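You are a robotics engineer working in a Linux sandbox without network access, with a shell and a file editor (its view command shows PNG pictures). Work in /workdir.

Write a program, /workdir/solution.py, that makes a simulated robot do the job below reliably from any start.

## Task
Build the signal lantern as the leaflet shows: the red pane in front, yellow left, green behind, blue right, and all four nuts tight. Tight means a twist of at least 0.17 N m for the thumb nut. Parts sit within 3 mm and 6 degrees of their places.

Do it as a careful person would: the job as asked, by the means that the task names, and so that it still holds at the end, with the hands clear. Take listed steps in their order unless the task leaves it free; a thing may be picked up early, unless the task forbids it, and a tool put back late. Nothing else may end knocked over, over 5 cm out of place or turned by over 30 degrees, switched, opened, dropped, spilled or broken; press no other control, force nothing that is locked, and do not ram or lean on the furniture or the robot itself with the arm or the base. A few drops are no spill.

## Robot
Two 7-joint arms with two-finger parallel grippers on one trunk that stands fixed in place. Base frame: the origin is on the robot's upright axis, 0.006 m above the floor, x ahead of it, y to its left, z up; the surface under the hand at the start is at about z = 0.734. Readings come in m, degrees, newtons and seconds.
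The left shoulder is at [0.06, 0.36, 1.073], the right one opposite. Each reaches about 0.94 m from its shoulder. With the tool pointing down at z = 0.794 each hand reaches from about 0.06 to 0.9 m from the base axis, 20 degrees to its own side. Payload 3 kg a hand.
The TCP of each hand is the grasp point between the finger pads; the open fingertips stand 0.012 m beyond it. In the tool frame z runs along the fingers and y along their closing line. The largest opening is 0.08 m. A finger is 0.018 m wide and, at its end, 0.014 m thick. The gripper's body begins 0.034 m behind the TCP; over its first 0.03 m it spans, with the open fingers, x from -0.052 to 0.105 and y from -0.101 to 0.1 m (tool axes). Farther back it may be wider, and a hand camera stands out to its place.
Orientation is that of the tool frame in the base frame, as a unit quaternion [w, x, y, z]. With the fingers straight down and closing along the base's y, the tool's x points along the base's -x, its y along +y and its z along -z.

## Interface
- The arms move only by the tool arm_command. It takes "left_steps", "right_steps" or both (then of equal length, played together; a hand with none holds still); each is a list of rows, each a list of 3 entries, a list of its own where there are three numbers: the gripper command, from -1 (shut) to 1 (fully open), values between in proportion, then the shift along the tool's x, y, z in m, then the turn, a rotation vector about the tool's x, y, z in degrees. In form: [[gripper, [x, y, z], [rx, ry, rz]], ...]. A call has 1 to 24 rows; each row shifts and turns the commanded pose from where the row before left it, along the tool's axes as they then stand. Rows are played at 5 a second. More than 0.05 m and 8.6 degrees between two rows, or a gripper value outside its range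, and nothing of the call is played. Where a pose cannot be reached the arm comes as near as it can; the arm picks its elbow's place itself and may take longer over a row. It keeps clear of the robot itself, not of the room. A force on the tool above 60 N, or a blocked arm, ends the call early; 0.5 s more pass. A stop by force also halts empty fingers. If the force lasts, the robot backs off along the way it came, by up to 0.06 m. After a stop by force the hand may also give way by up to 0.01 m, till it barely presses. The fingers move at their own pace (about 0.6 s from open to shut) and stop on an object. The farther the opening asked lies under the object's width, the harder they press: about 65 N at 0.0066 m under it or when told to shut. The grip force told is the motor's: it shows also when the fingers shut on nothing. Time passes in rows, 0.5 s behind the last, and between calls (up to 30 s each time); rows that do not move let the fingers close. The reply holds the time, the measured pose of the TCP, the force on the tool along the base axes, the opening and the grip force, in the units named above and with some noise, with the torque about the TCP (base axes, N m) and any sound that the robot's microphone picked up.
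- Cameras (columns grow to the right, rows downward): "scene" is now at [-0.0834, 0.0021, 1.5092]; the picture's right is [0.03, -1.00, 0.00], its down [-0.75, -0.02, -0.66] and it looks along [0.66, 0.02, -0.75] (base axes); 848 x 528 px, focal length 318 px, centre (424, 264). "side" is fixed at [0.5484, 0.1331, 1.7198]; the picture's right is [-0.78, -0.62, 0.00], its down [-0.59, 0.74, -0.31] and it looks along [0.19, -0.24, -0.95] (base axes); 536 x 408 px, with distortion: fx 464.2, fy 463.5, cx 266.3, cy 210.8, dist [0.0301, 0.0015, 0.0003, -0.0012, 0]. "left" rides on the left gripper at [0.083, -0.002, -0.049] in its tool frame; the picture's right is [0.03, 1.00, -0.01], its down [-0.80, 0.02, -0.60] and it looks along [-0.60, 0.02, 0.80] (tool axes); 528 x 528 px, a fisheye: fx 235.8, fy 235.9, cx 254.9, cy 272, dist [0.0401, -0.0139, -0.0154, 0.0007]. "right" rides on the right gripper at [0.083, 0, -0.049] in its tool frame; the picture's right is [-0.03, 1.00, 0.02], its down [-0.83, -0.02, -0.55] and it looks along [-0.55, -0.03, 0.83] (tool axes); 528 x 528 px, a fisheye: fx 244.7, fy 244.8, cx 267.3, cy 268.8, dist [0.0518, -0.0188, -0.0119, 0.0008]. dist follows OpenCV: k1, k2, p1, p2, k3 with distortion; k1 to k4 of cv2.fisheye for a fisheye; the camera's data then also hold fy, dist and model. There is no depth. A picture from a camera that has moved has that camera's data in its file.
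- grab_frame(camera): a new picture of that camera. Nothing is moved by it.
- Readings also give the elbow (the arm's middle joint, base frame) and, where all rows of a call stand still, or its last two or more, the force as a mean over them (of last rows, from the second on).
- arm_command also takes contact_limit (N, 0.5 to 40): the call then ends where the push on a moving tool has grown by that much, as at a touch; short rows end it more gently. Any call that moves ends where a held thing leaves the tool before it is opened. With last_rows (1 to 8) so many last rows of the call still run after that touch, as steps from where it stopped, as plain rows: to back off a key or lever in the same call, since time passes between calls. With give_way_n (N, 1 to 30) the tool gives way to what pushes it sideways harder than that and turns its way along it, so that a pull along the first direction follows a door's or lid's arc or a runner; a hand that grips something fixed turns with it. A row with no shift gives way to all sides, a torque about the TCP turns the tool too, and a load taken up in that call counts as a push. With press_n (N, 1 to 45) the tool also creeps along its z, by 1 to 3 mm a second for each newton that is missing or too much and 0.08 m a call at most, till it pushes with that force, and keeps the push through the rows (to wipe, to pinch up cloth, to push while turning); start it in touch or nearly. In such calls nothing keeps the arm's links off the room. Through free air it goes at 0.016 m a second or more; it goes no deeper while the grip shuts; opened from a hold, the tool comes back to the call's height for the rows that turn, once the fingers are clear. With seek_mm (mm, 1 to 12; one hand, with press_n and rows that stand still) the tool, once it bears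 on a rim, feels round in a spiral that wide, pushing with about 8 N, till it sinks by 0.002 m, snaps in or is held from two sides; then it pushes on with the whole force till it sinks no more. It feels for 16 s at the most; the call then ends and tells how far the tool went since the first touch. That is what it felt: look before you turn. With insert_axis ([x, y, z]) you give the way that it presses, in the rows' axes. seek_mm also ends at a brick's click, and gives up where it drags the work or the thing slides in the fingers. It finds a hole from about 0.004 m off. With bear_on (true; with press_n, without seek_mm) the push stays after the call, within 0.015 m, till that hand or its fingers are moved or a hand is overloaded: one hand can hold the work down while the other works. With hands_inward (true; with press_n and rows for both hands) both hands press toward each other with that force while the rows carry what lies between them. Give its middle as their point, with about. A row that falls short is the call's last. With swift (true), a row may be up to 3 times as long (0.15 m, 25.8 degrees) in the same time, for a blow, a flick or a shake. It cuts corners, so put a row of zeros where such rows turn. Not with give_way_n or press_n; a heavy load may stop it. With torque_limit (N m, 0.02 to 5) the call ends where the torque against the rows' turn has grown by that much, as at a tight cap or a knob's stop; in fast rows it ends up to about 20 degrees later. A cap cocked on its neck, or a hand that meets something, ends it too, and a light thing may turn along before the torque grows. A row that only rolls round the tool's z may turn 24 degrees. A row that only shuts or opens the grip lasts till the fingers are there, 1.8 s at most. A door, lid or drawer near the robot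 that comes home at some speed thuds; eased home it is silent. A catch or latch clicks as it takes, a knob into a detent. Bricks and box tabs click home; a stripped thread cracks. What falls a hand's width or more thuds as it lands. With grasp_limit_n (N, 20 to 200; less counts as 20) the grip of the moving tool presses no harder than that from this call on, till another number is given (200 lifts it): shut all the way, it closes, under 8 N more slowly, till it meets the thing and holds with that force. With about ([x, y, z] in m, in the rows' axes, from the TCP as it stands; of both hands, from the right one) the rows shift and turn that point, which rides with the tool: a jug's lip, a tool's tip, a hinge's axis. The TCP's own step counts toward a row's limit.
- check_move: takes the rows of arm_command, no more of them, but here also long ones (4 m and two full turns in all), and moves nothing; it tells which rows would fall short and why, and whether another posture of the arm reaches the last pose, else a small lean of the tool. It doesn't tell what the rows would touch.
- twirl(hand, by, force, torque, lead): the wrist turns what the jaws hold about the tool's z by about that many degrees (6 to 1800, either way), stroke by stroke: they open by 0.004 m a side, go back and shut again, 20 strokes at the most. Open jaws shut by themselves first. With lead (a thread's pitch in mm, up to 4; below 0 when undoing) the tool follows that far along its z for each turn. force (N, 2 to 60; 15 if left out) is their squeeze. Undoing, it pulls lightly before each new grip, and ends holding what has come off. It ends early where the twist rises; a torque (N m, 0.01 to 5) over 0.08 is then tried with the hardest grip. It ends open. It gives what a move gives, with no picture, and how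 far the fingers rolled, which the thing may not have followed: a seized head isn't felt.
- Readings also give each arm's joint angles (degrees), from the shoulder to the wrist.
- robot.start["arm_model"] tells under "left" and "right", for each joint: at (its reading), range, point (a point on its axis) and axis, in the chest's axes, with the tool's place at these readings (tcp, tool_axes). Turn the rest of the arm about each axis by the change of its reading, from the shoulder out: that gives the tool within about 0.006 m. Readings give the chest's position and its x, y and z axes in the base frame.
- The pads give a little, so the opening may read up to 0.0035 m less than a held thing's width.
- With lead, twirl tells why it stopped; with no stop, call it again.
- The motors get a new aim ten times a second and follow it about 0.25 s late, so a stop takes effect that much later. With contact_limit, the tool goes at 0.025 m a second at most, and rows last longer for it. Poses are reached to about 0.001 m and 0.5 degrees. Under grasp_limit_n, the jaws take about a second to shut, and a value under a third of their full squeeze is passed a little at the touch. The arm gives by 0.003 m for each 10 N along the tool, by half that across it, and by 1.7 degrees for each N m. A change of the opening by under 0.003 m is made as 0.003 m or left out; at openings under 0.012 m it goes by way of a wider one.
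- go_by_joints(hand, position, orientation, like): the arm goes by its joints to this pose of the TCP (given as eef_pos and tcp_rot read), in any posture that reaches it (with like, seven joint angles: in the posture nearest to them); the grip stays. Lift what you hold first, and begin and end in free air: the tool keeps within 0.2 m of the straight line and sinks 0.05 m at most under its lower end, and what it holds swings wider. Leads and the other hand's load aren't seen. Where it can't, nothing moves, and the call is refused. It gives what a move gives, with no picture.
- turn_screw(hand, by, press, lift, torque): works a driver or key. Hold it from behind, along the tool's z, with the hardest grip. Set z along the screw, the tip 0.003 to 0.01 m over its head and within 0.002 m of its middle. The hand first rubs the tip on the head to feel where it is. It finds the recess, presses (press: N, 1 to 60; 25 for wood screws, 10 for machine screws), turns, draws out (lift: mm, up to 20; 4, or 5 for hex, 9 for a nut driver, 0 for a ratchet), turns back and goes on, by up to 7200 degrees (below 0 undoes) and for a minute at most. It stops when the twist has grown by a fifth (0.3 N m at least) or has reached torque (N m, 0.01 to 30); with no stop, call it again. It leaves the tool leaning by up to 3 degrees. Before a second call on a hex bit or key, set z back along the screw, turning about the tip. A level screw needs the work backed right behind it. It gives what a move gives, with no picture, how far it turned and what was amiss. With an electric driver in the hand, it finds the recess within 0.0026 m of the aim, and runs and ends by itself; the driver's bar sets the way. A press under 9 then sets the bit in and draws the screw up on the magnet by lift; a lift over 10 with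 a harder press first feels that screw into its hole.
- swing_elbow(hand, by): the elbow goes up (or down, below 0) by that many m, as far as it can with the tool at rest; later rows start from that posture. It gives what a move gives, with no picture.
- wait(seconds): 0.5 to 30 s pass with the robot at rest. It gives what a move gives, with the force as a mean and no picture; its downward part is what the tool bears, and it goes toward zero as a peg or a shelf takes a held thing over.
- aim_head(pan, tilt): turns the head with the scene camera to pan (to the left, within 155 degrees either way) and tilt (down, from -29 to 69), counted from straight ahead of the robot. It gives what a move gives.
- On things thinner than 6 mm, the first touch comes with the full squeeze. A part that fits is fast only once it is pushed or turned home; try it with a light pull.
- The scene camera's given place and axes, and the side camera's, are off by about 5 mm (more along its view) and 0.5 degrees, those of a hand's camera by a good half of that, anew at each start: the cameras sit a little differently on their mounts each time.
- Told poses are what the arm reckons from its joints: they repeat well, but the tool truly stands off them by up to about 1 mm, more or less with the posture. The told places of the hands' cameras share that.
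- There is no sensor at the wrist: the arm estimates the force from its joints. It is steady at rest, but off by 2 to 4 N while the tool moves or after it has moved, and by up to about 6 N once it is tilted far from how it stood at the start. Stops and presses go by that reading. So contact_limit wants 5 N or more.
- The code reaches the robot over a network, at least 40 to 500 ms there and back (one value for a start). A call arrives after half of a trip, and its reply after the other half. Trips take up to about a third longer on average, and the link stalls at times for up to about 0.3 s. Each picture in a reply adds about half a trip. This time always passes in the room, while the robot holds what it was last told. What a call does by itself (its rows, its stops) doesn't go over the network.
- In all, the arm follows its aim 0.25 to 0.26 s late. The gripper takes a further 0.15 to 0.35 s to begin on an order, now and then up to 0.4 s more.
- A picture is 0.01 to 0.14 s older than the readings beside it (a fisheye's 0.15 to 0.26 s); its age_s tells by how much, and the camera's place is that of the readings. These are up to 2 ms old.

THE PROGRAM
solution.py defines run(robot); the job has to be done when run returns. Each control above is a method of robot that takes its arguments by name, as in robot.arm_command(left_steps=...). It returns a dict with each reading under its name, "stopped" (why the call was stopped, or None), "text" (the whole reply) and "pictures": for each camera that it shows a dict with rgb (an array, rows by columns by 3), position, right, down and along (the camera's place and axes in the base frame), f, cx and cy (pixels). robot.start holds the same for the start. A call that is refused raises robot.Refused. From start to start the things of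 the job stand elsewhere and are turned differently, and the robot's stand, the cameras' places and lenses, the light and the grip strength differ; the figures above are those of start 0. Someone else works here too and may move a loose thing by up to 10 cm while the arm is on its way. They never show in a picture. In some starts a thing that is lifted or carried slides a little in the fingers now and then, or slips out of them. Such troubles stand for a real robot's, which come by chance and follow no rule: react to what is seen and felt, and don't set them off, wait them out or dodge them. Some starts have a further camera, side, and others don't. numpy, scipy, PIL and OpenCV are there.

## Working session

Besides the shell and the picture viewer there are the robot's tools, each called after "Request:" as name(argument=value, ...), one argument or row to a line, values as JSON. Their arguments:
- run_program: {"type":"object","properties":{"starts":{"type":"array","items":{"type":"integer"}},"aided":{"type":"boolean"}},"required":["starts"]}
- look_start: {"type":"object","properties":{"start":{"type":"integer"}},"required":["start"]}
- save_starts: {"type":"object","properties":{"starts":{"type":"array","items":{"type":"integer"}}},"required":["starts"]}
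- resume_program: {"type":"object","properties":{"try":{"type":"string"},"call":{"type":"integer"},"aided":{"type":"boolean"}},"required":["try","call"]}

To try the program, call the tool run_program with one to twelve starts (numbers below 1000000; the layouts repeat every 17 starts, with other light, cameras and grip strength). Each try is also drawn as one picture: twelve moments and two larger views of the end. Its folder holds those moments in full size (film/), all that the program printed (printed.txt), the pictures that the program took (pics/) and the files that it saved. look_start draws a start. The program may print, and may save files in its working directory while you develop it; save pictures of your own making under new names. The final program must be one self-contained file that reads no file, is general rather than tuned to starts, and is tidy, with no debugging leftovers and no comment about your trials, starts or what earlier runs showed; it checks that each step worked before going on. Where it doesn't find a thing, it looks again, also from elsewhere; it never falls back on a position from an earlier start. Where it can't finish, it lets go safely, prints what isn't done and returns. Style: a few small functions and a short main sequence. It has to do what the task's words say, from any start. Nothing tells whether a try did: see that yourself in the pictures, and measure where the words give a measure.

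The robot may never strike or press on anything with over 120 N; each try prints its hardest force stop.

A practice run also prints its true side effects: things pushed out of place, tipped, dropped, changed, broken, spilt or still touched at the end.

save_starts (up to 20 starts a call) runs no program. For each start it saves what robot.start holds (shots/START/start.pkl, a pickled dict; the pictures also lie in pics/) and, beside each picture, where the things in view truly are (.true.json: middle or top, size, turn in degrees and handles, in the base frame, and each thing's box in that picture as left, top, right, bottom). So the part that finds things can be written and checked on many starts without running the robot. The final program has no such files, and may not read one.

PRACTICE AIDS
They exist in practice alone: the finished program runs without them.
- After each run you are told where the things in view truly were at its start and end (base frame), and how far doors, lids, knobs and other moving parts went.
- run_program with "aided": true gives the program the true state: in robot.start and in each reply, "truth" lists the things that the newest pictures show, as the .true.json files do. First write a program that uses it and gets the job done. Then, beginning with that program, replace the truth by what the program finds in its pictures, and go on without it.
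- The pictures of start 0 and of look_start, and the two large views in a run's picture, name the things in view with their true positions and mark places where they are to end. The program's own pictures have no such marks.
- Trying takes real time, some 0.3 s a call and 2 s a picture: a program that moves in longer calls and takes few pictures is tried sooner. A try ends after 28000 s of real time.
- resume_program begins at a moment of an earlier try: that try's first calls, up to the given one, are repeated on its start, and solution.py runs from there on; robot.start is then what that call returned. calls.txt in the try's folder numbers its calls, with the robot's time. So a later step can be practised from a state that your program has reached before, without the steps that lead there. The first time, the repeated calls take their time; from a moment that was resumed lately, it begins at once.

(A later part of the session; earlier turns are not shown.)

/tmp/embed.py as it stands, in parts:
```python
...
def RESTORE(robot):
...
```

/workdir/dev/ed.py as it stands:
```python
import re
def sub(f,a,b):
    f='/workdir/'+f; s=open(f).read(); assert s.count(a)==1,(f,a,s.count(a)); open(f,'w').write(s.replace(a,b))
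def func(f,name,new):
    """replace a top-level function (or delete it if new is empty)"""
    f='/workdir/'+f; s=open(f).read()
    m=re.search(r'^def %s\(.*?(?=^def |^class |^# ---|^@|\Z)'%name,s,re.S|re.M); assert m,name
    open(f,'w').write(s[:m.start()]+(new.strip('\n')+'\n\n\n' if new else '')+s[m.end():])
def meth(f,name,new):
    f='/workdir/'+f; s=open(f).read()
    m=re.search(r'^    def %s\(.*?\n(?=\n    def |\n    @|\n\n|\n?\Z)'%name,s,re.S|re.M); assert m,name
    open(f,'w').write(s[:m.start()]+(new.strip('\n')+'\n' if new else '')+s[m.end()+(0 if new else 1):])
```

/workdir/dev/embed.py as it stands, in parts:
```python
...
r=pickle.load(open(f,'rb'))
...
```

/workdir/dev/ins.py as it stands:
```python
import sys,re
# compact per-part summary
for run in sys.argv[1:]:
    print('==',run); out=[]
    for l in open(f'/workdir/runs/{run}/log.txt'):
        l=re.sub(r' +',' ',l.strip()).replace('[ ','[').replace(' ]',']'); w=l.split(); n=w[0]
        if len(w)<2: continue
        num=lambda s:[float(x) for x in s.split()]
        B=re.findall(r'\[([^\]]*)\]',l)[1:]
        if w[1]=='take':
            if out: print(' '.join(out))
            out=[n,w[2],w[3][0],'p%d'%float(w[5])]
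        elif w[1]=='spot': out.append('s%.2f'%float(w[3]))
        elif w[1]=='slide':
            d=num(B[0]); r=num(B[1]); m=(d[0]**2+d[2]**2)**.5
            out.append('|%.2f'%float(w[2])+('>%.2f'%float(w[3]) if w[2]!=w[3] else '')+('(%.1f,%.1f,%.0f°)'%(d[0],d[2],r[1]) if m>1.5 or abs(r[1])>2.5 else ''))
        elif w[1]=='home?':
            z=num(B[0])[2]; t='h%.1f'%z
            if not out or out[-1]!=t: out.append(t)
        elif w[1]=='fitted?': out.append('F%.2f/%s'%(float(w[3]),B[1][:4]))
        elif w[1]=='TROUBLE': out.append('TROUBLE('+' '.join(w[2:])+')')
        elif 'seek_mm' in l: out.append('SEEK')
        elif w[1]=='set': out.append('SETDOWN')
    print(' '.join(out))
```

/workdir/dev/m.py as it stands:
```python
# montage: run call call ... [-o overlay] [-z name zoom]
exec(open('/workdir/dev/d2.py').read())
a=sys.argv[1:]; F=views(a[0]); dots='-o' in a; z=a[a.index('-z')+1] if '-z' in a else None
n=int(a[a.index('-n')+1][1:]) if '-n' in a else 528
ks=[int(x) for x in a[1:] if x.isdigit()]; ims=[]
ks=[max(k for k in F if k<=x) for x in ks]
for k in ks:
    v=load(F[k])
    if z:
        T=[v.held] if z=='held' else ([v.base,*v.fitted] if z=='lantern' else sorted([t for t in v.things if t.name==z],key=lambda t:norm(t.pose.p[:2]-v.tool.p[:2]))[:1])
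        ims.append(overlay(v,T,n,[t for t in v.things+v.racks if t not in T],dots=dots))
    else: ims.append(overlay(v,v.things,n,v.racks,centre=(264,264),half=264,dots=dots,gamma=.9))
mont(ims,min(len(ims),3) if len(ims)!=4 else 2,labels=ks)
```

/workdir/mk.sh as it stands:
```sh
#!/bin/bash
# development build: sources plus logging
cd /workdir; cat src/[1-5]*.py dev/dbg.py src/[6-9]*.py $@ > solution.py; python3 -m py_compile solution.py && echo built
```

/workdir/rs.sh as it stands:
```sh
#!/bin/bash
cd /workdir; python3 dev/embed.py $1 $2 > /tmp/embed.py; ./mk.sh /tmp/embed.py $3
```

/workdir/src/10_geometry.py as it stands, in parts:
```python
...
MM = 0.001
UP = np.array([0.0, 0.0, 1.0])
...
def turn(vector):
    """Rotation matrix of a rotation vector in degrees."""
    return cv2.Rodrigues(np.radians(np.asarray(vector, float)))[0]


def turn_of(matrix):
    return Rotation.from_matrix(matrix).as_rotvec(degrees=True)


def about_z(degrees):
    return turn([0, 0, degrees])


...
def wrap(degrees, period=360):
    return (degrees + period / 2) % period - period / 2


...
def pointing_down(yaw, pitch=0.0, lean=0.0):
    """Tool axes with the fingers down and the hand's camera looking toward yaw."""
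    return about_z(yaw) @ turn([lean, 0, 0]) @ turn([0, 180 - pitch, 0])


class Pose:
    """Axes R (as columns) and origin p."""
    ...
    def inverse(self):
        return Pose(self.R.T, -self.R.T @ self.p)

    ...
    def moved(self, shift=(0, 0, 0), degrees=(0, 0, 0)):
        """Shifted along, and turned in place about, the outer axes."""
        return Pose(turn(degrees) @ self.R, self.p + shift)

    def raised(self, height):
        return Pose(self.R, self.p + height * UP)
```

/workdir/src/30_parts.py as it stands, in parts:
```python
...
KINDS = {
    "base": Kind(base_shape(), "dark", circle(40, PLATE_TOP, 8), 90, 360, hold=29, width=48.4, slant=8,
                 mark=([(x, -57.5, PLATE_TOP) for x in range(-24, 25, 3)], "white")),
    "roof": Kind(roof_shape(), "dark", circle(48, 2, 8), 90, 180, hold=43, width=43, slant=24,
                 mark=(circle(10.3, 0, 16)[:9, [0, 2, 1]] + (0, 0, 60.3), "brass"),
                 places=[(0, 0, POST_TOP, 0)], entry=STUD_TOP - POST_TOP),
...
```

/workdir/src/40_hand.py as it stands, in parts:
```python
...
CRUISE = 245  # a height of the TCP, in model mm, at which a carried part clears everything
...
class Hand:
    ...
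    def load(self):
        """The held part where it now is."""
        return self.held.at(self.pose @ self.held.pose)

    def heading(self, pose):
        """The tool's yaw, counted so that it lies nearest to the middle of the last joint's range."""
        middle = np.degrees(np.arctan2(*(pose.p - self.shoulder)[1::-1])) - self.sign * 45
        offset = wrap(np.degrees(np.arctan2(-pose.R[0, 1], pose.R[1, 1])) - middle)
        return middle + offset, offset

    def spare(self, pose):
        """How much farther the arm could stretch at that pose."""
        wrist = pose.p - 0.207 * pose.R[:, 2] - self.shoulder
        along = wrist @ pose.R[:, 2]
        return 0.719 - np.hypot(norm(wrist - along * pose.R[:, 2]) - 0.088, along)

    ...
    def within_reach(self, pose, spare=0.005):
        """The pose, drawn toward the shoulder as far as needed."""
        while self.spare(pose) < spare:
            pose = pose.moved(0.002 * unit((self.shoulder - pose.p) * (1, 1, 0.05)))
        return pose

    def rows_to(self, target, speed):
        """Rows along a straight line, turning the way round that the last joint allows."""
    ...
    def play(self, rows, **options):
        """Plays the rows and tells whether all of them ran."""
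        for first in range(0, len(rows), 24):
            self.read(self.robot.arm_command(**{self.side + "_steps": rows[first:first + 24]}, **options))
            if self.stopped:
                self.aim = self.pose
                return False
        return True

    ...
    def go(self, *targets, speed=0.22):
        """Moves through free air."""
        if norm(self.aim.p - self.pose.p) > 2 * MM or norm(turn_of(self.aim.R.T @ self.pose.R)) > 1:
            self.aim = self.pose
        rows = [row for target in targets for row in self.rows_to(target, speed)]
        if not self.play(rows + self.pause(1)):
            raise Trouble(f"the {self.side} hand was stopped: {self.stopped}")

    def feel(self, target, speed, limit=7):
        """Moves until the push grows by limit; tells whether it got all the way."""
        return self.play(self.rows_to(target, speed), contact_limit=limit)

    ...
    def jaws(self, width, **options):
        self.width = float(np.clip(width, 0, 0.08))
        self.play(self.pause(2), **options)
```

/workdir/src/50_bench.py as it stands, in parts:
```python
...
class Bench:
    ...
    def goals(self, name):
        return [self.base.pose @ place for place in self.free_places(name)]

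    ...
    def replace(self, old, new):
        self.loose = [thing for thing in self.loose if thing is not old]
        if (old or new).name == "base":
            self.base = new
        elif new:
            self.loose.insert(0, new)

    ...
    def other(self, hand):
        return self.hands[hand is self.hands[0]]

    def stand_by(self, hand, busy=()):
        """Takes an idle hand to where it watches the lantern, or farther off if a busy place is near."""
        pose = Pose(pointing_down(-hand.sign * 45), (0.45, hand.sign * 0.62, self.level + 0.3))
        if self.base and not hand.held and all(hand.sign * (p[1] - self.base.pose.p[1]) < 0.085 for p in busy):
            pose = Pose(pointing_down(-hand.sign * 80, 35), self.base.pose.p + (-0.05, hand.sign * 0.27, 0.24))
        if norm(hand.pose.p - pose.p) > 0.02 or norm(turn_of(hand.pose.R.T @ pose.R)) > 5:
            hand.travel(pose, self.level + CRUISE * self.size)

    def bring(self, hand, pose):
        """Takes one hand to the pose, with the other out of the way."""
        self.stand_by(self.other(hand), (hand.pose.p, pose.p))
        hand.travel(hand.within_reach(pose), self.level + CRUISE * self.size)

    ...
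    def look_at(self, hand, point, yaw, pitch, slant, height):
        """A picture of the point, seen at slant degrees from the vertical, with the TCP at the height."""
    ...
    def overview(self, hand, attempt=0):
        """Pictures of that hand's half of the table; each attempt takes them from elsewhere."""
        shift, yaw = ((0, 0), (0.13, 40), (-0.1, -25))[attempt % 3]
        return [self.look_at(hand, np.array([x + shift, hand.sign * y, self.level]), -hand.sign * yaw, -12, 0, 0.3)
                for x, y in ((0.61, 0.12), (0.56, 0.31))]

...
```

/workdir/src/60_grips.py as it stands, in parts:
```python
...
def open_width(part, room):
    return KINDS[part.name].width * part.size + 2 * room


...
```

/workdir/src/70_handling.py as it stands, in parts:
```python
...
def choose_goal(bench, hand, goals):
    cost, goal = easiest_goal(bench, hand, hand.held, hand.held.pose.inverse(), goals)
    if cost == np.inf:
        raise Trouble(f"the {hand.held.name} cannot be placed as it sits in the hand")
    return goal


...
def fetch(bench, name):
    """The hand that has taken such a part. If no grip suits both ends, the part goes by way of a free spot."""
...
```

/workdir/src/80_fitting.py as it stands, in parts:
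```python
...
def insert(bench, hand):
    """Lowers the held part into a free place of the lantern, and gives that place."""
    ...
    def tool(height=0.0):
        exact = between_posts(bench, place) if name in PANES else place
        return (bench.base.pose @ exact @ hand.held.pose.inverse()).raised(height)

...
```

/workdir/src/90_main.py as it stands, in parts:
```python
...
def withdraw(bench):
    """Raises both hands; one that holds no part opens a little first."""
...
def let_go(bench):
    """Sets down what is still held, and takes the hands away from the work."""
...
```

```bash
cd /workdir; python3 dev/ins.py 019_start7 019_start27 019_start23 | sed -E 's/ \|[01]\.[0-9]+ \|[01]\.[0-9]+ / /; s/stopped in row.*left the tool.*one/LEFT/'; awk -F'[][]' '$2>=39' runs/019_start14/log.txt | grep -v cand | cut -c1-250 | sed 's/arm_command//; s/contact_limit/cl/' | head -12; grep -h -E 'twists|tight ' runs/019_*/log.txt | awk '{ if ($2=="tight") print "TIGHT",$3; else printf "%s ", $3}'
```

```text
== 019_start7
[39] candle l p0 s0.97 h0.9 F0.89/0
[76] post l p0 s0.96 |0.87(-1.2,1.1,0°) |0.91 h0.0 F0.90/0
[109] post l p0 s0.96 |0.95(-0.6,1.4,0°) |0.97 h0.5 F0.92/0
[143] post l p0 s0.90 h0.3 F0.87/0
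[181] post l p0 s0.96 |0.97(-0.5,1.6,-0°) |0.94 h0.5 F0.92/0
[217] yellow r p6 s0.96
[221] yellow r p0 s0.94 h1.0 F0.61/0
[256] green r p8 s0.98 h0.8 F0.62/0
[293] red r p0 s0.98 h-1.2 F0.71/0
[328] blue r p0 s0.75 |0.91(-0.2,1.9,0°) |0.92 h0.9 F0.94/0
[369] roof r p0 s0.92 TROUBLE(the roof is not in the right hand) s0.55 F0.85/0
[410] roof r p0 s0.92 h0.6 F0.77/0
[447] nut l p0 s0.92 h2.6 |1.00 h3.1 h2.8 |0.96 h-0.0 F0.88/0 s0.79
[556] nut l p0 s0.93 h-0.6 F0.72/0 s0.81
[669] nut l p0 s0.94 h-0.7 F0.89/0 s0.71
[794] nut l p8 s0.86 h-0.4 F0.87/0 s0.87
== 019_start27
[39] candle l p0 s0.92 h1.2 F0.87/0
[74] post l p0 s0.96 h0.0 F0.95/0
[111] post l p0 s0.96 |0.95(-1.3,1.0,0°) |0.95 h0.2 F0.89/0
[150] post l p0 s0.93 h0.2 F0.91/0
[188] post l p0 s0.92 h-0.2 F0.95/0
[224] yellow r p3 s0.93
[228] yellow r p0 s0.99 h0.4 F0.70/0
[264] green r p9 s0.99 h0.7 F0.84/0
[296] red r p3 s0.98
[299] red r p16 s0.96 h-0.2 F0.54/0
[330] blue r p0 s0.79 TROUBLE(the blue is no longer where it was) s0.58 F0.83/0
[363] blue r p0 s0.88 h0.9 F0.91/0
[399] roof r p0 s0.96 h0.0 F0.77/0
[435] nut l p0 s0.00 TROUBLE(the nut is no longer where it was) s0.79 F0.79/0
[469] nut l p0 s0.97 h-0.0 F0.95/0 s0.86
[556] nut l p0 s0.97 h4.2 |0.89 h3.9 |0.83>0.84(0.3,0.7,-3°) h-1.2 F0.85/0 s0.84
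[672] nut l p0 s0.97 h2.3 |0.89 h2.3 h-0.5 F0.82/0 s0.83
[775] nut l p0 s0.93 |0.92(-0.1,1.8,-0°) |0.95 h-1.6 F0.94/0 s0.79
== 019_start23
s0.30
[48] base l p0 s0.97 SETDOWN s0.91
[74] candle l p0 s0.95 h1.4 F0.86/0
[110] post l p0 s0.79 |0.65(-0.5,1.9,-0°) |0.67 h0.1 F0.77/0
[143] post l p0 s0.85 |0.65(-3.7,3.3,0°) |0.60 h-0.6 F0.81/0
[185] post l p0 s0.86 TROUBLE(the left hand was stopped: LEFT) s0.83 F0.88/0 TROUBLE(the post is not in the left hand) s0.84 F0.88/0 F0.12/0 F0.14/0
[266] post l p0 s0.80 |0.53>0.60(-0.7,6.9,-1°) |0.65 h0.3 F0.92/0
[303] post l p8 s0.93 h0.1 F0.95/0
[341] yellow r p0 s0.99 |0.82(-1.4,2.3,-0°) |0.81 h-0.2 F0.86/0
[374] green r p8 s0.86 |0.81(0.0,2.9,0°) |0.82 h0.3 F0.88/0
[412] red r p0 s1.00 |0.95(-1.0,1.5,-0°) |0.94 h-0.8 F0.82/0
[450] blue r p0 s1.00 |0.98(-1.5,1.9,0°) |0.96 h-0.0 F0.87/0
[488] roof l p0 s0.95 h0.3 F0.79/0
[523] nut l p0 s0.90 |0.91(0.2,2.7,1°) |0.88 h2.7 |0.75 h3.1 h0.1 F0.88/0 s0.46
[617] nut l p0 s0.96 h-1.2 F0.85/0 s0.86
[708] nut l p0 s0.92 h-0.5 F0.74/0 s0.70
[804] nut l p0 s0.96 h-1.1 F0.77/0 s0.90
[39] calib [  5.786  -4.682 -10.081  -0.026   0.032  -0.216   1.128   0.141   0.027  -0.218  -0.035   1.471  -1.465   5.808   0.078   0.21    0.079] [762.784  21.613 749.023] 131.1181 [0.88 0.95 0.9  0.87 0.9  0.89 0.9  0.96 0.88 0.96] 1.0 vs truth [
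[39] site [ 0.54  -0.13   0.749] [0.763 0.022 0.749]
[39] take base left -15 0.0 0.0215 lean 0.0 0.0
[43] spot base 0.88 [-0.016  0.344 -0.001] vs truth [-0.2 -0.   0.1] yaw 4.3/4.0 tilt 0.0/0
[48]    .  left {'cl': 8} p [762.5  22.  779.9] F [-0.1 -0.4 -0.2] T [0.14 0.03 0.16] w 0.0661 0.1 
[49]    .  left {'grasp_limit_n': 200} p [761.5  22.3 779.1] F [-20.2   8.1   7.7] T [ 0.13 -1.65  0.05] w 0.0498 60.0 
[51]    .  left {'cl': 40} p [764.3  20.9 811.3] F [ 0.2 -1.5 -0.5] T [0.18 0.   0.13] w 0.0141 0.1 stopped in row 6 (left hand): the held thing left the tool; the commanded pose is now the measured one
[51] TROUBLE the base is not in the left hand
[53]    .  left {'cl': 30} p [763.3  21.9 929.2] F [-0.9  0.1 -1.7] T [-0.04 -0.19  0.  ] w 0.022 0.0 
[54]    .  left {'cl': 30} p [ 762.9   21.8 1002.6] F [-1.5 -0.4 -0.8] T [ 0.04 -0.25  0.1 ] w 0.022 0.0 
0.24 0.21 0.28 TIGHT 1836
0.4 TIGHT 1836
0.08 0.19 0.3 TIGHT 1836
0.08 0.48 TIGHT 1836
0.34 TIGHT 1944
0.47 TIGHT 1944
0.14 0.47 TIGHT 1938
0.44 TIGHT 1944
0.26 0.36 TIGHT 2052
-0.01 0.05 -0.02 0.0 0.01 -0.02 0.27 0.37 TIGHT 1944
0.0 0.0 0.0 -0.01 0.0 0.0 0.18 0.08 0.22 0.28 TIGHT 1944
0.4 TIGHT 2052
```

```bash
cd /workdir && cat > dev/lg.sh <<'E'
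#!/bin/bash
# lg.sh run from to [width]
awk -F'[][]' -v a=$2 -v b=$3 '$2>=a && $2<=b' /workdir/runs/$1/log.txt | grep -v -E ' (play|again|calib) ' | sed -E 's/arm_command//; s/contact_limit/cl/; s/grasp_limit_n/gl/; s/; the commanded.*//; s/ +/ /g' | cut -c1-${4:-190}
E
chmod +x dev/lg.sh; dev/lg.sh 019_start23 40 68 | grep -v 'cand [^b]'; grep draw runs/019_start23/log.txt; echo; dev/lg.sh 019_start23 190 198;  dev/lg.sh 019_start23 228 237; echo; dev/lg.sh 019_start7 372 381; dev/lg.sh 019_start7 413 424
```

```text
[42] . right {'cl': 8} p [790.8 -2.5 767.1] F [ 1.6 -2.6 2.1] T [0.2 0.31 0.09] w 0.0 44.4 
[43] . right {'cl': 35} p [741. -3.1 766.8] F [ 3.1 -1.6 3.9] T [ 0.01 0.41 -0.01] w 0.0 44.0 
[44] . right {'cl': 35} p [746.2 -2. 765.7] F [-0.4 -1.4 2.2] T [0. 0.04 0.13] w 0.0 44.1 
[45] . right {'cl': 15} p [746.1 -2.4 826.3] F [ 0.5 -2.1 1. ] T [0.12 0.12 0.08] w 0.0 44.3 
[48] spot base 0.2999 [-5.449 -5.43 0. ] vs truth [35. -1.9 1.1] yaw -95.5/-94.0 tilt 0.0/0
[48] cand base 0.96 [ 0.749 -0.004 0.734] -94 vs truth [-1.2 1.2 1.1] yaw -94.2/-94.0 tilt 0.0/0
[48] site [ 0.45 -0.2 0.734] [ 0.749 -0.004 0.734]
[48] take base left -21 0.0 0.0205 lean 0.0 0.0
[52] spot base 0.9654 [ 1.092 -1.014 -0.001] vs truth [-0.1 0.2 1.1] yaw -93.9/-94.0 tilt 0.0/0
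[60] . left {'cl': 8} p [749.7 -5. 765. ] F [-0.1 -0.1 1.8] T [0.12 0. 0.05] w 0.067 0.1 
[61] . left {'gl': 200} p [749.7 -4.8 765. ] F [-0.1 -0.4 1.7] T [ 0.1 -0.28 0.17] w 0.0511 60.2 
[63] . left {'cl': 40} p [750. -3.9 792.2] F [ -1.4 -0.7 -15.2] T [ 0.13 -0.17 0.04] w 0.0511 60.5 
[66] . left {'cl': 19} p [ 451.1 -199.9 772.8] F [ -0.6 -1. -14.8] T [ 0.09 -0.15 0.04] w 0.0511 59.8 
[67] . left {'cl': 17} p [ 451.4 -200. 765. ] F [ -0.9 -0.9 -13.3] T [ 0.05 -0.17 0.03] w 0.0511 59.8 stopped in row 11 (left hand): TOUCH
[67] set down base [ 1.4 -0. 0.132]
[39] draw right 0.0089 0.0337 [-0.05  0.    0.  ]

[197] . left {'cl': 8} p [748.3 304.4 836.4] F [ 0. -0.4 -0.2] T [-0.01 -0.03 0.05] w 0.038 0.0 
[198] . left {'gl': 40} p [748.7 304.3 836.5] F [-0.3 -0.8 -0.7] T [ 0.03 -0.16 -0.02] w 0.0226 36.1 
[230] spot base 0.8304 [0.159 1.169 0.001] vs truth [0.6 0.5 0.8] yaw -94.3/-94.0 tilt 0.0/0
[230] fitted? post 0.8804 [ 0.26 -0.484 -0. ] [0] vs truth [0.1 0.2 0.5] yaw -94.3/85.0 tilt 0.0/0
[235] TROUBLE the post is not in the left hand

[372] spot roof 0.918 [0.303 0.162 0. ] vs truth [-0.3 -0.3 1.5] yaw 144.9/145.0 tilt 0.0/0
[377] . right {'cl': 8} p [ 470.3 -258.2 775.7] F [0.2 0.6 1.7] T [-0.15 0.02 0.19] w 0.0597 0.0 
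[378] . right {'gl': 40} p [ 470.4 -258.2 775.9] F [0.2 0.6 1.7] T [-0.15 0.04 0.19] w 0.0 15.2 
[379] TROUBLE the roof is not in the right hand
[414] spot roof 0.9216 [0.191 0.2 0.001] vs truth [-0.1 -1.1 1.5] yaw 144.0/144.0 tilt 0.0/0
[418] . right {'cl': 8} p [ 539.8 -278.5 776. ] F [ 1.1 -0.5 1. ] T [ 0.1 0.02 -0.01] w 0.0597 0.1 
[419] . right {'gl': 40} p [ 539.8 -278.5 775.9] F [ 1.4 -0.6 0.6] T [ 0.1 0. -0.01] w 0.0429 33.6 
[421] . right {'cl': 40} p [ 539.8 -279. 804. ] F [ 1.2 -0.6 0.8] T [ 0.1 -0.03 -0.01] w 0.0429 33.5 
```

```bash
cd /workdir && dev/lg.sh 019_start23 199 203 250;  dev/lg.sh 019_start23 260 286 | grep -v -E 'fitted|sight|base vs'; python3 dev/m.py 019_start23 189 270 280 281 -o
```

```text
[200] . left {'cl': 40} p [748.3 304. 864.4] F [-0.6 -0.1 -1.9] T [-0.05 -0.08 -0.11] w 0.0226 35.8 
[201] . left {} p [533.9 24.3 994.8] F [-0.5 -0.2 0. ] T [ 0. -0.17 -0.03] w 0.0052 0.2 heard: thud | stopped in row 12 (left hand): the held thing left the tool
[201] TROUBLE the left hand was stopped: stopped in row 12 (left hand): the held thing left the tool
[203] . right {'cl': 30} p [ 399.2 -469.7 995.2] F [0.5 0.3 0.1] T [-0.22 0.22 -0.12] w 0.08 0.0 
[266] spot base 0.8388 [-0.229 -0.239 0.001] vs truth [0.4 0.3 0.8] yaw -94.2/-94.0 tilt 0.0/0
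[266] cand post rack 0.9 [0.793 0.23 0.734] 121 
[266] cand post 0.73 [0.573 0.077 0.74 ] 101 vs truth [0.5 1.3 7.1] yaw 100.8/-78.0 tilt 0.0/0
[266] plan post [2.4 1.1] 40
[266] take post left -5 0.0 0.2207 lean 0.0 0.0
[269] spot post 0.8007 [-1.486 -0.002 -0. ] vs truth [-1. 1.3 7.1] yaw 100.0/-78.0 tilt 0.0/0
[273] . left {'cl': 8} p [571. 77.2 836.3] F [ 0.5 -0.6 0.9] T [ 0.13 -0.01 -0.02] w 0.038 0.1 
[274] . left {'gl': 40} p [571. 77.2 836.3] F [ 0.2 -0.5 1. ] T [ 0.1 -0.03 -0.02] w 0.0224 35.8 
[276] . left {'cl': 40} p [570.9 76.6 864.7] F [-1.4 0.6 -1.2] T [-0.04 -0.17 -0.04] w 0.0224 35.8 
[281] slide 0.5323 0.5962 [-0.695 -0.042 6.856] [-0.029 -0.64 -0.045]
[285] slide 0.6456 0.6456 [ 0.344 -0.223 0.197] [ 0.133 0.07 -0.057]
```

```bash
cd /workdir && cat > /tmp/x.py <<'E'
def drop(b,name,frac):
    h=fetch(b,name); part=h.held
    goal=choose_goal(b,h,b.goals(name)); tool=(goal@part.pose.inverse()).raised(KINDS[name].entry*b.size+.025)
    b.stand_by(b.other(h),(h.pose.p,tool.p))
    H=b.level+CRUISE*b.size; h.aim=h.pose
    ends=[h.within_reach(p.raised(max(H-p.p[2],0))) for p in (h.aim,tool)]
    rows=[r for t in ends for r in h.rows_to(t,.22)][:24]; k=int(frac*len(rows))
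    rows=[[r[0] if i<k else open_width(part,4*MM)/.04-1,*r[1:]] for i,r in enumerate(rows)]
    h.play(rows[:k+4]); h.aim=h.pose; h.held=None; h.jaws(.08); print(name,k,len(rows))
def run(robot):
    b=RESTORE(robot)
    for n,f in [('candle',.5),('yellow',.2),('green',.4),('red',.6),('blue',.75),('post',.2),('post',.4),('post',.55),('post',.7)]:
        try: drop(b,n,f)
        except Trouble as t: print(n,t); withdraw(b)
    for f in (.3,.5,.6,.7):
        try: drop(b,'nut',f)
        except Trouble as t: print(t); withdraw(b)
    for h in b.hands: b.overview(h)
    for h,p,y in ((b.hands[1],(.5,-.6,b.level),0),(b.hands[1],(.3,-.4,b.level),90)): b.look_at(h,np.array(p),y,0,20,.15)
    let_go(b)
E
./rs.sh 019_start7 44 /tmp/x.py; python3 - <<'E'
import pickle,numpy as np
from scipy.spatial import HalfspaceIntersection as H
import cv2
for k,(P,b,rim) in sorted(pickle.load(open('/workdir/dev/rooms.pkl','rb')).items()):
    V=H(rim,np.array([.6,0])).intersections
    ext=lambda p,d: min(-(e[:2]@p+e[2])/(e[:2]@d) for e in rim if e[:2]@d>.01)
    print(k,'near x at y=-.3,.3: %.3f %.3f'%(.6-ext((.6,-.3),(-1,0)),.6-ext((.6,.3),(-1,0))),'right y at x=.45,.7: %.3f %.3f'%(-ext((.45,0),(0,-1)),-ext((.7,0),(0,-1))),'left %.3f %.3f'%(ext((.45,0),(0,1)),ext((.7,0),(0,1))))
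E
```

```text
built
0 near x at y=-.3,.3: 0.300 0.300 right y at x=.45,.7: -0.720 -0.720 left 0.641 0.645
1 near x at y=-.3,.3: 0.324 0.339 right y at x=.45,.7: -0.725 -0.754 left 0.600 0.612
2 near x at y=-.3,.3: 0.279 0.246 right y at x=.45,.7: -0.622 -0.604 left 0.757 0.780
3 near x at y=-.3,.3: 0.300 0.307 right y at x=.45,.7: -0.718 -0.742 left 0.639 0.630
4 near x at y=-.3,.3: 0.304 0.260 right y at x=.45,.7: -0.704 -0.684 left 0.661 0.684
5 near x at y=-.3,.3: 0.339 0.332 right y at x=.45,.7: -0.637 -0.800 left 0.557 0.528
6 near x at y=-.3,.3: 0.353 0.283 right y at x=.45,.7: -0.736 -0.710 left 0.635 0.664
7 near x at y=-.3,.3: 0.307 0.294 right y at x=.45,.7: -0.694 -0.703 left 0.650 0.662
8 near x at y=-.3,.3: 0.280 0.255 right y at x=.45,.7: -0.720 -0.720 left 0.650 0.653
9 near x at y=-.3,.3: 0.295 0.235 right y at x=.45,.7: -0.667 -0.646 left 0.706 0.726
10 near x at y=-.3,.3: 0.298 0.287 right y at x=.45,.7: -0.670 -0.666 left 0.684 0.708
11 near x at y=-.3,.3: 0.264 0.252 right y at x=.45,.7: -0.646 -0.638 left 0.731 0.741
12 near x at y=-.3,.3: 0.290 0.358 right y at x=.45,.7: -0.737 -0.767 left 0.636 0.607
13 near x at y=-.3,.3: 0.268 0.282 right y at x=.45,.7: -0.742 -0.799 left 0.593 0.569
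14 near x at y=-.3,.3: 0.268 0.310 right y at x=.45,.7: -0.632 -0.632 left 0.669 0.736
15 near x at y=-.3,.3: 0.335 0.292 right y at x=.45,.7: -0.629 -0.759 left 0.640 0.626
```

Request:
resume_program(
  try="019_start7",
  call=39,
  aided=true,
)

```text
start 7: the program crashed; ended at 457 s after 201 calls; force stops 2, the hardest at 72 N; side effects: lantern post0 was dropped, not set down; lantern post3 was dropped, not set down; lantern post2 was dropped, not set down; lantern post1 was dropped, not set down; picture: runs/020_start7/film.png
truly, at the start (base frame, m): lantern base middle [0.484, 0.025, 0.796], turned 113.0 degrees; lantern candle middle [0.743, 0.007, 0.758], turned 100.0 degrees; corner post middle [0.79, 0.278, 0.788], turned 75.0 degrees; corner post middle [0.776, 0.226, 0.788], turned 68.0 degrees; corner post middle [0.762, 0.175, 0.788], turned 75.0 degrees; corner post middle [0.748, 0.123, 0.788], turned 165.0 degrees; blue pane middle [0.841, -0.248, 0.787], turned 83.0 degrees; red pane middle [0.783, -0.24, 0.787], turned 83.0 degrees; green pane middle [0.856, -0.136, 0.787], turned -97.0 degrees; yellow pane middle [0.798, -0.128, 0.787], turned -97.0 degrees; lantern roof middle [0.471, -0.258, 0.767], turned 145.0 degrees; thumb nut middle [0.495, 0.162, 0.738], turned -90.0 degrees; thumb nut middle [0.675, 0.272, 0.738], turned -89.0 degrees; thumb nut middle [0.508, 0.217, 0.738], turned 48.0 degrees; thumb nut middle [0.691, 0.123, 0.738], turned -67.0 degrees; post rack middle [0.769, 0.2, 0.742], turned -105.0 degrees
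truly, at the end (base frame, m): lantern base middle [0.484, 0.025, 0.796], turned 113.0 degrees; lantern candle middle [0.642, 0.086, 0.75], turned -142.0 degrees; corner post middle [0.585, 0.16, 0.744], turned -53.0 degrees; corner post middle [0.571, 0.12, 0.785], turned 31.0 degrees; corner post middle [0.665, 0.183, 0.742], turned -31.0 degrees; corner post middle [0.749, 0.123, 0.788], turned 165.0 degrees; blue pane middle [0.677, -0.189, 0.735], turned 37.0 degrees; red pane middle [0.576, 0.099, 0.732], turned -167.0 degrees; green pane middle [0.63, -0.147, 0.732], turned -77.0 degrees; yellow pane middle [0.701, -0.064, 0.732], turned -109.0 degrees; lantern roof middle [0.471, -0.258, 0.767], turned 145.0 degrees; thumb nut middle [0.495, 0.162, 0.738], turned -90.0 degrees; thumb nut middle [0.626, 0.158, 0.742], turned -113.0 degrees; thumb nut middle [0.507, 0.217, 0.738], turned 48.0 degrees; thumb nut middle [0.692, 0.123, 0.738], turned -66.0 degrees; post rack middle [0.769, 0.2, 0.742], turned -105.0 degrees
candle 5 11
yellow 2 11
green 5 13
red 7 12
blue 11 15
post 1 9
post 4 10
post 6 11
post 7 10
nut 3 11
nut 6 12
the left hand was stopped: stopped in row 3 (left hand): the force on the tool passed its limit at 72 N (the readings are from after the stop); the commanded pose is now the measured one
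the left hand was stopped: stopped in row 3 (left hand): the force on the tool passed its limit at 71 N (the readings are from after the stop); the commanded pose is now the measured one
Traceback (most recent call last):
  File "solution.py", line 1570, in run
    for h,p,y in ((b.hands[1],(.5,-.6,b.level),0),(b.hands[1],(.3,-.4,b.level),90)): b.look_at(h,np.array(p),y,0,20,.15)
                                                                                     ~~~~~~~~~^^^^^^^^^^^^^^^^^^^^^^^^^^
  File "solution.py", line 840, in look_at
    self.bring(hand, hand.within_reach(Pose(axes, (*place[:2], self.level + height)), 0.02))
    ~~~~~~~~~~^^^^^^^^^^^^^^^^^^^^^^^^^^^^^^^^^^^^^^^^^^^^^^^^^^^^^^^^^^^^^^^^^^^^^^^^^^^^^^
  File "solution.py", line 826, in bring
    hand.travel(hand.within_reach(pose), self.level + CRUISE * self.size)
    ~~~~~~~~~~~^^^^^^^^^^^^^^^^^^^^^^^^^^^^^^^^^^^^^^^^^^^^^^^^^^^^^^^^^^
  File "solution.py", line 742, in travel
    self.go(*ends, target)
    ~~~~~~~^^^^^^^^^^^^^^^
  File "solution.py", line 733, in go
    raise Trouble(f"the {self.side} hand was stopped: {self.stopped}")
<run_path>.Trouble: the right hand was stopped: out of reach
```

```bash
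cd /workdir && dev/lg.sh 020_start7 160 201 330 | grep -E 'reach|passed|take|TROUBLE'; ls runs/020_start7 | tail -8; python3 dev/m.py 020_start7 188 191 194 197 200
```

```text
[162] take nut left 51 0.0 0.1214 lean 0.0 0.0
[169] . left {} p [695.9 121.1 791.9] F [-1.8 -2.5 3.4] T [-0.08 -0.46 0.02] w 0.0402 0.1 stops so far: 1, the hardest at 72 N | stopped in row 3 (left hand): the force on the tool passed its limit at 72 N (the readings are from after the stop)
[173] take nut left 51 0.0 0.1207 lean 0.0 0.0
[180] . left {} p [696.8 121.9 791.6] F [-1.7 -1.5 4.4] T [-0.22 -0.44 -0.18] w 0.0389 0.0 stops so far: 2, the hardest at 72 N | stopped in row 3 (left hand): the force on the tool passed its limit at 71 N (the readings are from after the stop)
[201] . right {} p [ 300.5 -380.1 944. ] F [-0.8 0.8 0.7] T [-0.04 -0.11 -0.03] w 0.0799 0.1 right hand out of reach, approached as far as the arm can: row 16 (row 16: joint 2, 4 at its end (1 is at the shoulder); short by 0.029 m and 0.0 degrees) | stops so far: 2, the hardest at 72 N
v0151.pkl
v0165.pkl
v0176.pkl
v0187.pkl
v0190.pkl
v0194.pkl
v0197.pkl
v0200.pkl
```

View /workdir/pics/a.png

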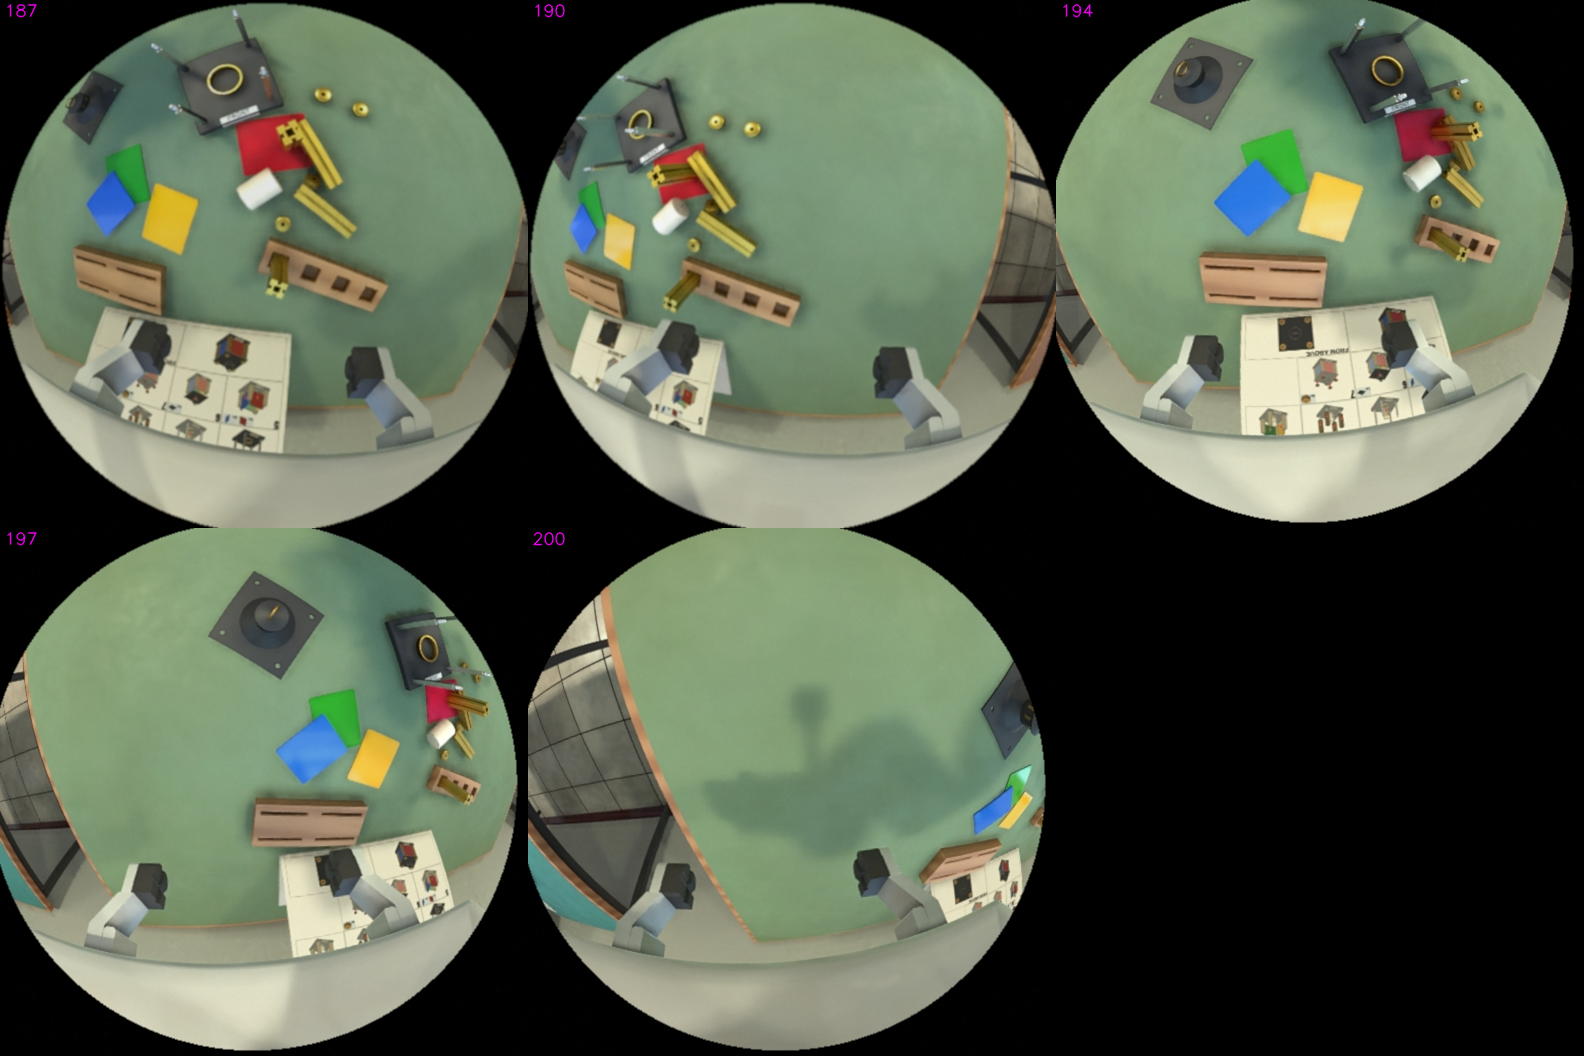

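```bash
cd /workdir && cat > /tmp/e.py <<'E'
import sys; sys.path.insert(0,'/workdir/dev')
from ed import *
sub('src/40_hand.py','''        offset = wrap(np.degrees(np.arctan2(-pose.R[0, 1], pose.R[1, 1])) - middle)
''','''        R = pose.R
        offset = wrap(np.degrees(np.arctan2(-R[0, 1] - R[1, 0], R[1, 1] - R[0, 0])) - middle)
''')
E
python3 /tmp/e.py; cat > /tmp/x.py <<'E'
def run(robot):
    b=RESTORE(robot); h=b.hands[1]
    def tr(n):
        t=[t for t in h.robot.grab_frame(camera='right')['truth'] if n in t['name']]
        return t and t[0]
    # drag test
    h.width=.03; tool=Pose(pointing_down(71),(.701,-.064,b.level+.015))
    b.bring(h,tool.raised(.03)); print(tr('yellow'))
    h.feel(tool.raised(-.005),.01,6); print(h.pose.p-tool.p)
    h.play(h.rows_to(h.aim.moved((.02,.02,0),(0,0,20)),.04),press_n=8); print(h.pose.p-tool.p,h.stopped,tr('yellow'))
    h.aim=h.pose; h.feel(h.aim.raised(-.005),.01,6);h.aim=h.pose
    h.play(h.rows_to(h.aim.raised(-.002),.02)+h.rows_to(h.aim.moved((-.05,.02,0),(0,0,-40)),.04)); print(h.pose.p-tool.p,h.stopped,tr('yellow'))
    h.go(h.pose.raised(.05))
    b.bring(h,Pose(pointing_down(20),(.42,-.55,b.level+.15)))
    A=h.aim
    for name,p,inward in (('near',(.29,-.35),0),('near',(.29,-.5),0),('near',(.29,-.6),0),('side',(.38,-.72),90),('side',(.48,-.72),90)):
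      for sgn in (1,-1):
        for pitch in (-24,0,24):
            z=about_z(inward+pitch)[:,0]; y=sgn*UP; T=Pose(np.column_stack([np.cross(y,z),y,z]),(*p,b.level))
            h.aim=A; P=A; poses=[A]
            for t in (T.moved((0,0,.16)-.04*z),T.moved(-.04*z),T):
                rows=h.rows_to(t,.22)
                for i,(g,d,r) in enumerate(rows):
                    P=P@Pose(turn(r),d)
                    if i%3==2 or i==len(rows)-1: poses.append(P)
            rows=[[0,(a.inverse()@c).p.tolist(),turn_of(a.R.T@c.R).tolist()] for a,c in zip(poses,poses[1:])]
            r=robot.check_move(right_steps=rows)
            print(name,p,sgn,pitch,'hd %.0f sp %.2f n %d'%(h.heading(T)[1],h.spare(T),len(rows)),r['text'][:130].replace('\n',' '))
    print(r)
E
./rs.sh 020_start7 200 /tmp/x.py
```

```text
built
```

Request:
resume_program(
  try="020_start7",
  call=200,
  aided=true,
)

```text
start 7: the program ran to its end; ended at 410 s after 42 calls; force stops 0; side effects: lantern post0 was dropped, not set down; lantern post3 was dropped, not set down; lantern post2 was dropped, not set down; lantern post1 was dropped, not set down; picture: runs/021_start7/film.png
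truly, at the start (base frame, m): lantern base middle [0.484, 0.025, 0.796], turned 113.0 degrees; lantern candle middle [0.743, 0.007, 0.758], turned 100.0 degrees; corner post middle [0.79, 0.278, 0.788], turned 75.0 degrees; corner post middle [0.776, 0.226, 0.788], turned 68.0 degrees; corner post middle [0.762, 0.175, 0.788], turned 75.0 degrees; corner post middle [0.748, 0.123, 0.788], turned 165.0 degrees; blue pane middle [0.841, -0.248, 0.787], turned 83.0 degrees; red pane middle [0.783, -0.24, 0.787], turned 83.0 degrees; green pane middle [0.856, -0.136, 0.787], turned -97.0 degrees; yellow pane middle [0.798, -0.128, 0.787], turned -97.0 degrees; lantern roof middle [0.471, -0.258, 0.767], turned 145.0 degrees; thumb nut middle [0.495, 0.162, 0.738], turned -90.0 degrees; thumb nut middle [0.675, 0.272, 0.738], turned -89.0 degrees; thumb nut middle [0.508, 0.217, 0.738], turned 48.0 degrees; thumb nut middle [0.691, 0.123, 0.738], turned -67.0 degrees; post rack middle [0.769, 0.2, 0.742], turned -105.0 degrees
truly, at the end (base frame, m): lantern base middle [0.475, 0.027, 0.796], turned 111.0 degrees; lantern candle middle [0.641, 0.097, 0.75], turned -119.0 degrees; corner post middle [0.525, 0.131, 0.742], turned -160.0 degrees; corner post middle [0.58, 0.124, 0.782], turned 36.0 degrees; corner post middle [0.697, 0.18, 0.755], turned -15.0 degrees; corner post middle [0.747, 0.122, 0.788], turned 165.0 degrees; blue pane middle [0.621, -0.096, 0.737], turned 70.0 degrees; red pane middle [0.612, 0.02, 0.732], turned 84.0 degrees; green pane middle [0.631, -0.078, 0.734], turned -83.0 degrees; yellow pane middle [0.708, -0.054, 0.732], turned -113.0 degrees; lantern roof middle [0.471, -0.258, 0.767], turned 145.0 degrees; thumb nut middle [0.489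, 0.16, 0.738], turned -86.0 degrees; thumb nut middle [0.623, 0.158, 0.738], turned -99.0 degrees; thumb nut middle [0.51, 0.216, 0.738], turned 48.0 degrees; thumb nut middle [0.692, 0.122, 0.738], turned -66.0 degrees; post rack middle [0.769, 0.2, 0.742], turned -105.0 degrees
 from here)', 'right hand would fall short': 'row 9, 10, 11, 12, 13, 14 (row 9: the arm is stretched; short by 0.011 m and 9.0 degrees; no clear posture reaches the last pose from here)', 'truth': [{'name': 'lantern base', 'centre': [0.475, 0.027, 0.796], 'size': [0.129, 0.129, 0.13], 'yaw': 111.0, 'tilt': 0, 'foot_top_z': [0.731, 0.86]}, {'name': 'lantern candle', 'centre': [0.641, 0.097, 0.75], 'size': [0.039, 0.039, 0.054], 'yaw': -119.0, 'tilt': 90, 'foot_top_z': [0.726, 0.775]}, {'name': 'corner post', 'centre': [0.525, 0.131, 0.742], 'size': [0.021, 0.021, 0.102], 'yaw': -160.0, 'tilt': 90, 'foot_top_z': [0.731, 0.752]}, {'name': 'corner post', 'centre': [0.58, 0.124, 0.782], 'size': [0.021, 0.021, 0.102], 'yaw': 36.0, 'tilt': 0, 'foot_top_z': [0.731, 0.833]}, {'name': 'corner post', 'centre': [0.697, 0.18, 0.755], 'size': [0.021, 0.021, 0.102], 'yaw': -15.0, 'tilt': 76, 'foot_top_z': [0.731, 0.779]}, {'name': 'corner post', 'centre': [0.747, 0.122, 0.788], 'size': [0.021, 0.021, 0.102], 'yaw': 165.0, 'tilt': 0, 'foot_top_z': [0.737, 0.839]}, {'name': 'blue pane', 'centre': [0.621, -0.096, 0.737], 'size': [0.082, 0.003, 0.1], 'yaw': 70.0, 'tilt': 92, 'foot_top_z': [0.733, 0.741]}, {'name': 'red pane', 'centre': [0.612, 0.02, 0.732], 'size': [0.082, 0.003, 0.1], 'yaw': 84.0, 'tilt': 90, 'foot_top_z': [0.731, 0.734]}, {'name': 'green pane', 'centre': [0.631, -0.078, 0.734], 'size': [0.082, 0.003, 0.1], 'yaw': -83.0, 'tilt': 92, 'foot_top_z': [0.731, 0.738]}, {'name': 'yellow pane', 'centre':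 [0.708, -0.054, 0.732], 'size': [0.082, 0.003, 0.1], 'yaw': -113.0, 'tilt': 90, 'foot_top_z': [0.731, 0.734]}, {'name': 'lantern roof', 'centre': [0.471, -0.258, 0.767], 'size': [0.129, 0.129, 0.073], 'yaw': 145.0, 'tilt': 0, 'foot_top_z': [0.731, 0.804]}, {'name': 'thumb nut', 'centre': [0.489, 0.16, 0.738], 'size': [0.023, 0.022, 0.015], 'yaw': -86.0, 'tilt': 0, 'foot_top_z': [0.731, 0.745]}, {'name': 'thumb nut', 'centre': [0.623, 0.158, 0.738], 'size': [0.023, 0.022, 0.015], 'yaw': -99.0, 'tilt': 0, 'foot_top_z': [0.731, 0.745]}, {'name': 'thumb nut', 'centre': [0.51, 0.216, 0.738], 'size': [0.023, 0.022, 0.015], 'yaw': 48.0, 'tilt': 0, 'foot_top_z': [0.731, 0.745]}, {'name': 'thumb nut', 'centre': [0.692, 0.122, 0.738], 'size': [0.023, 0.022, 0.015], 'yaw': -66.0, 'tilt': 0, 'foot_top_z': [0.731, 0.745]}, {'name': 'post rack', 'centre': [0.769, 0.2, 0.742], 'size': [0.21, 0.055, 0.023], 'yaw': -105.0, 'tilt': 0, 'foot_top_z': [0.731, 0.754]}], 'pictures': {}}
```

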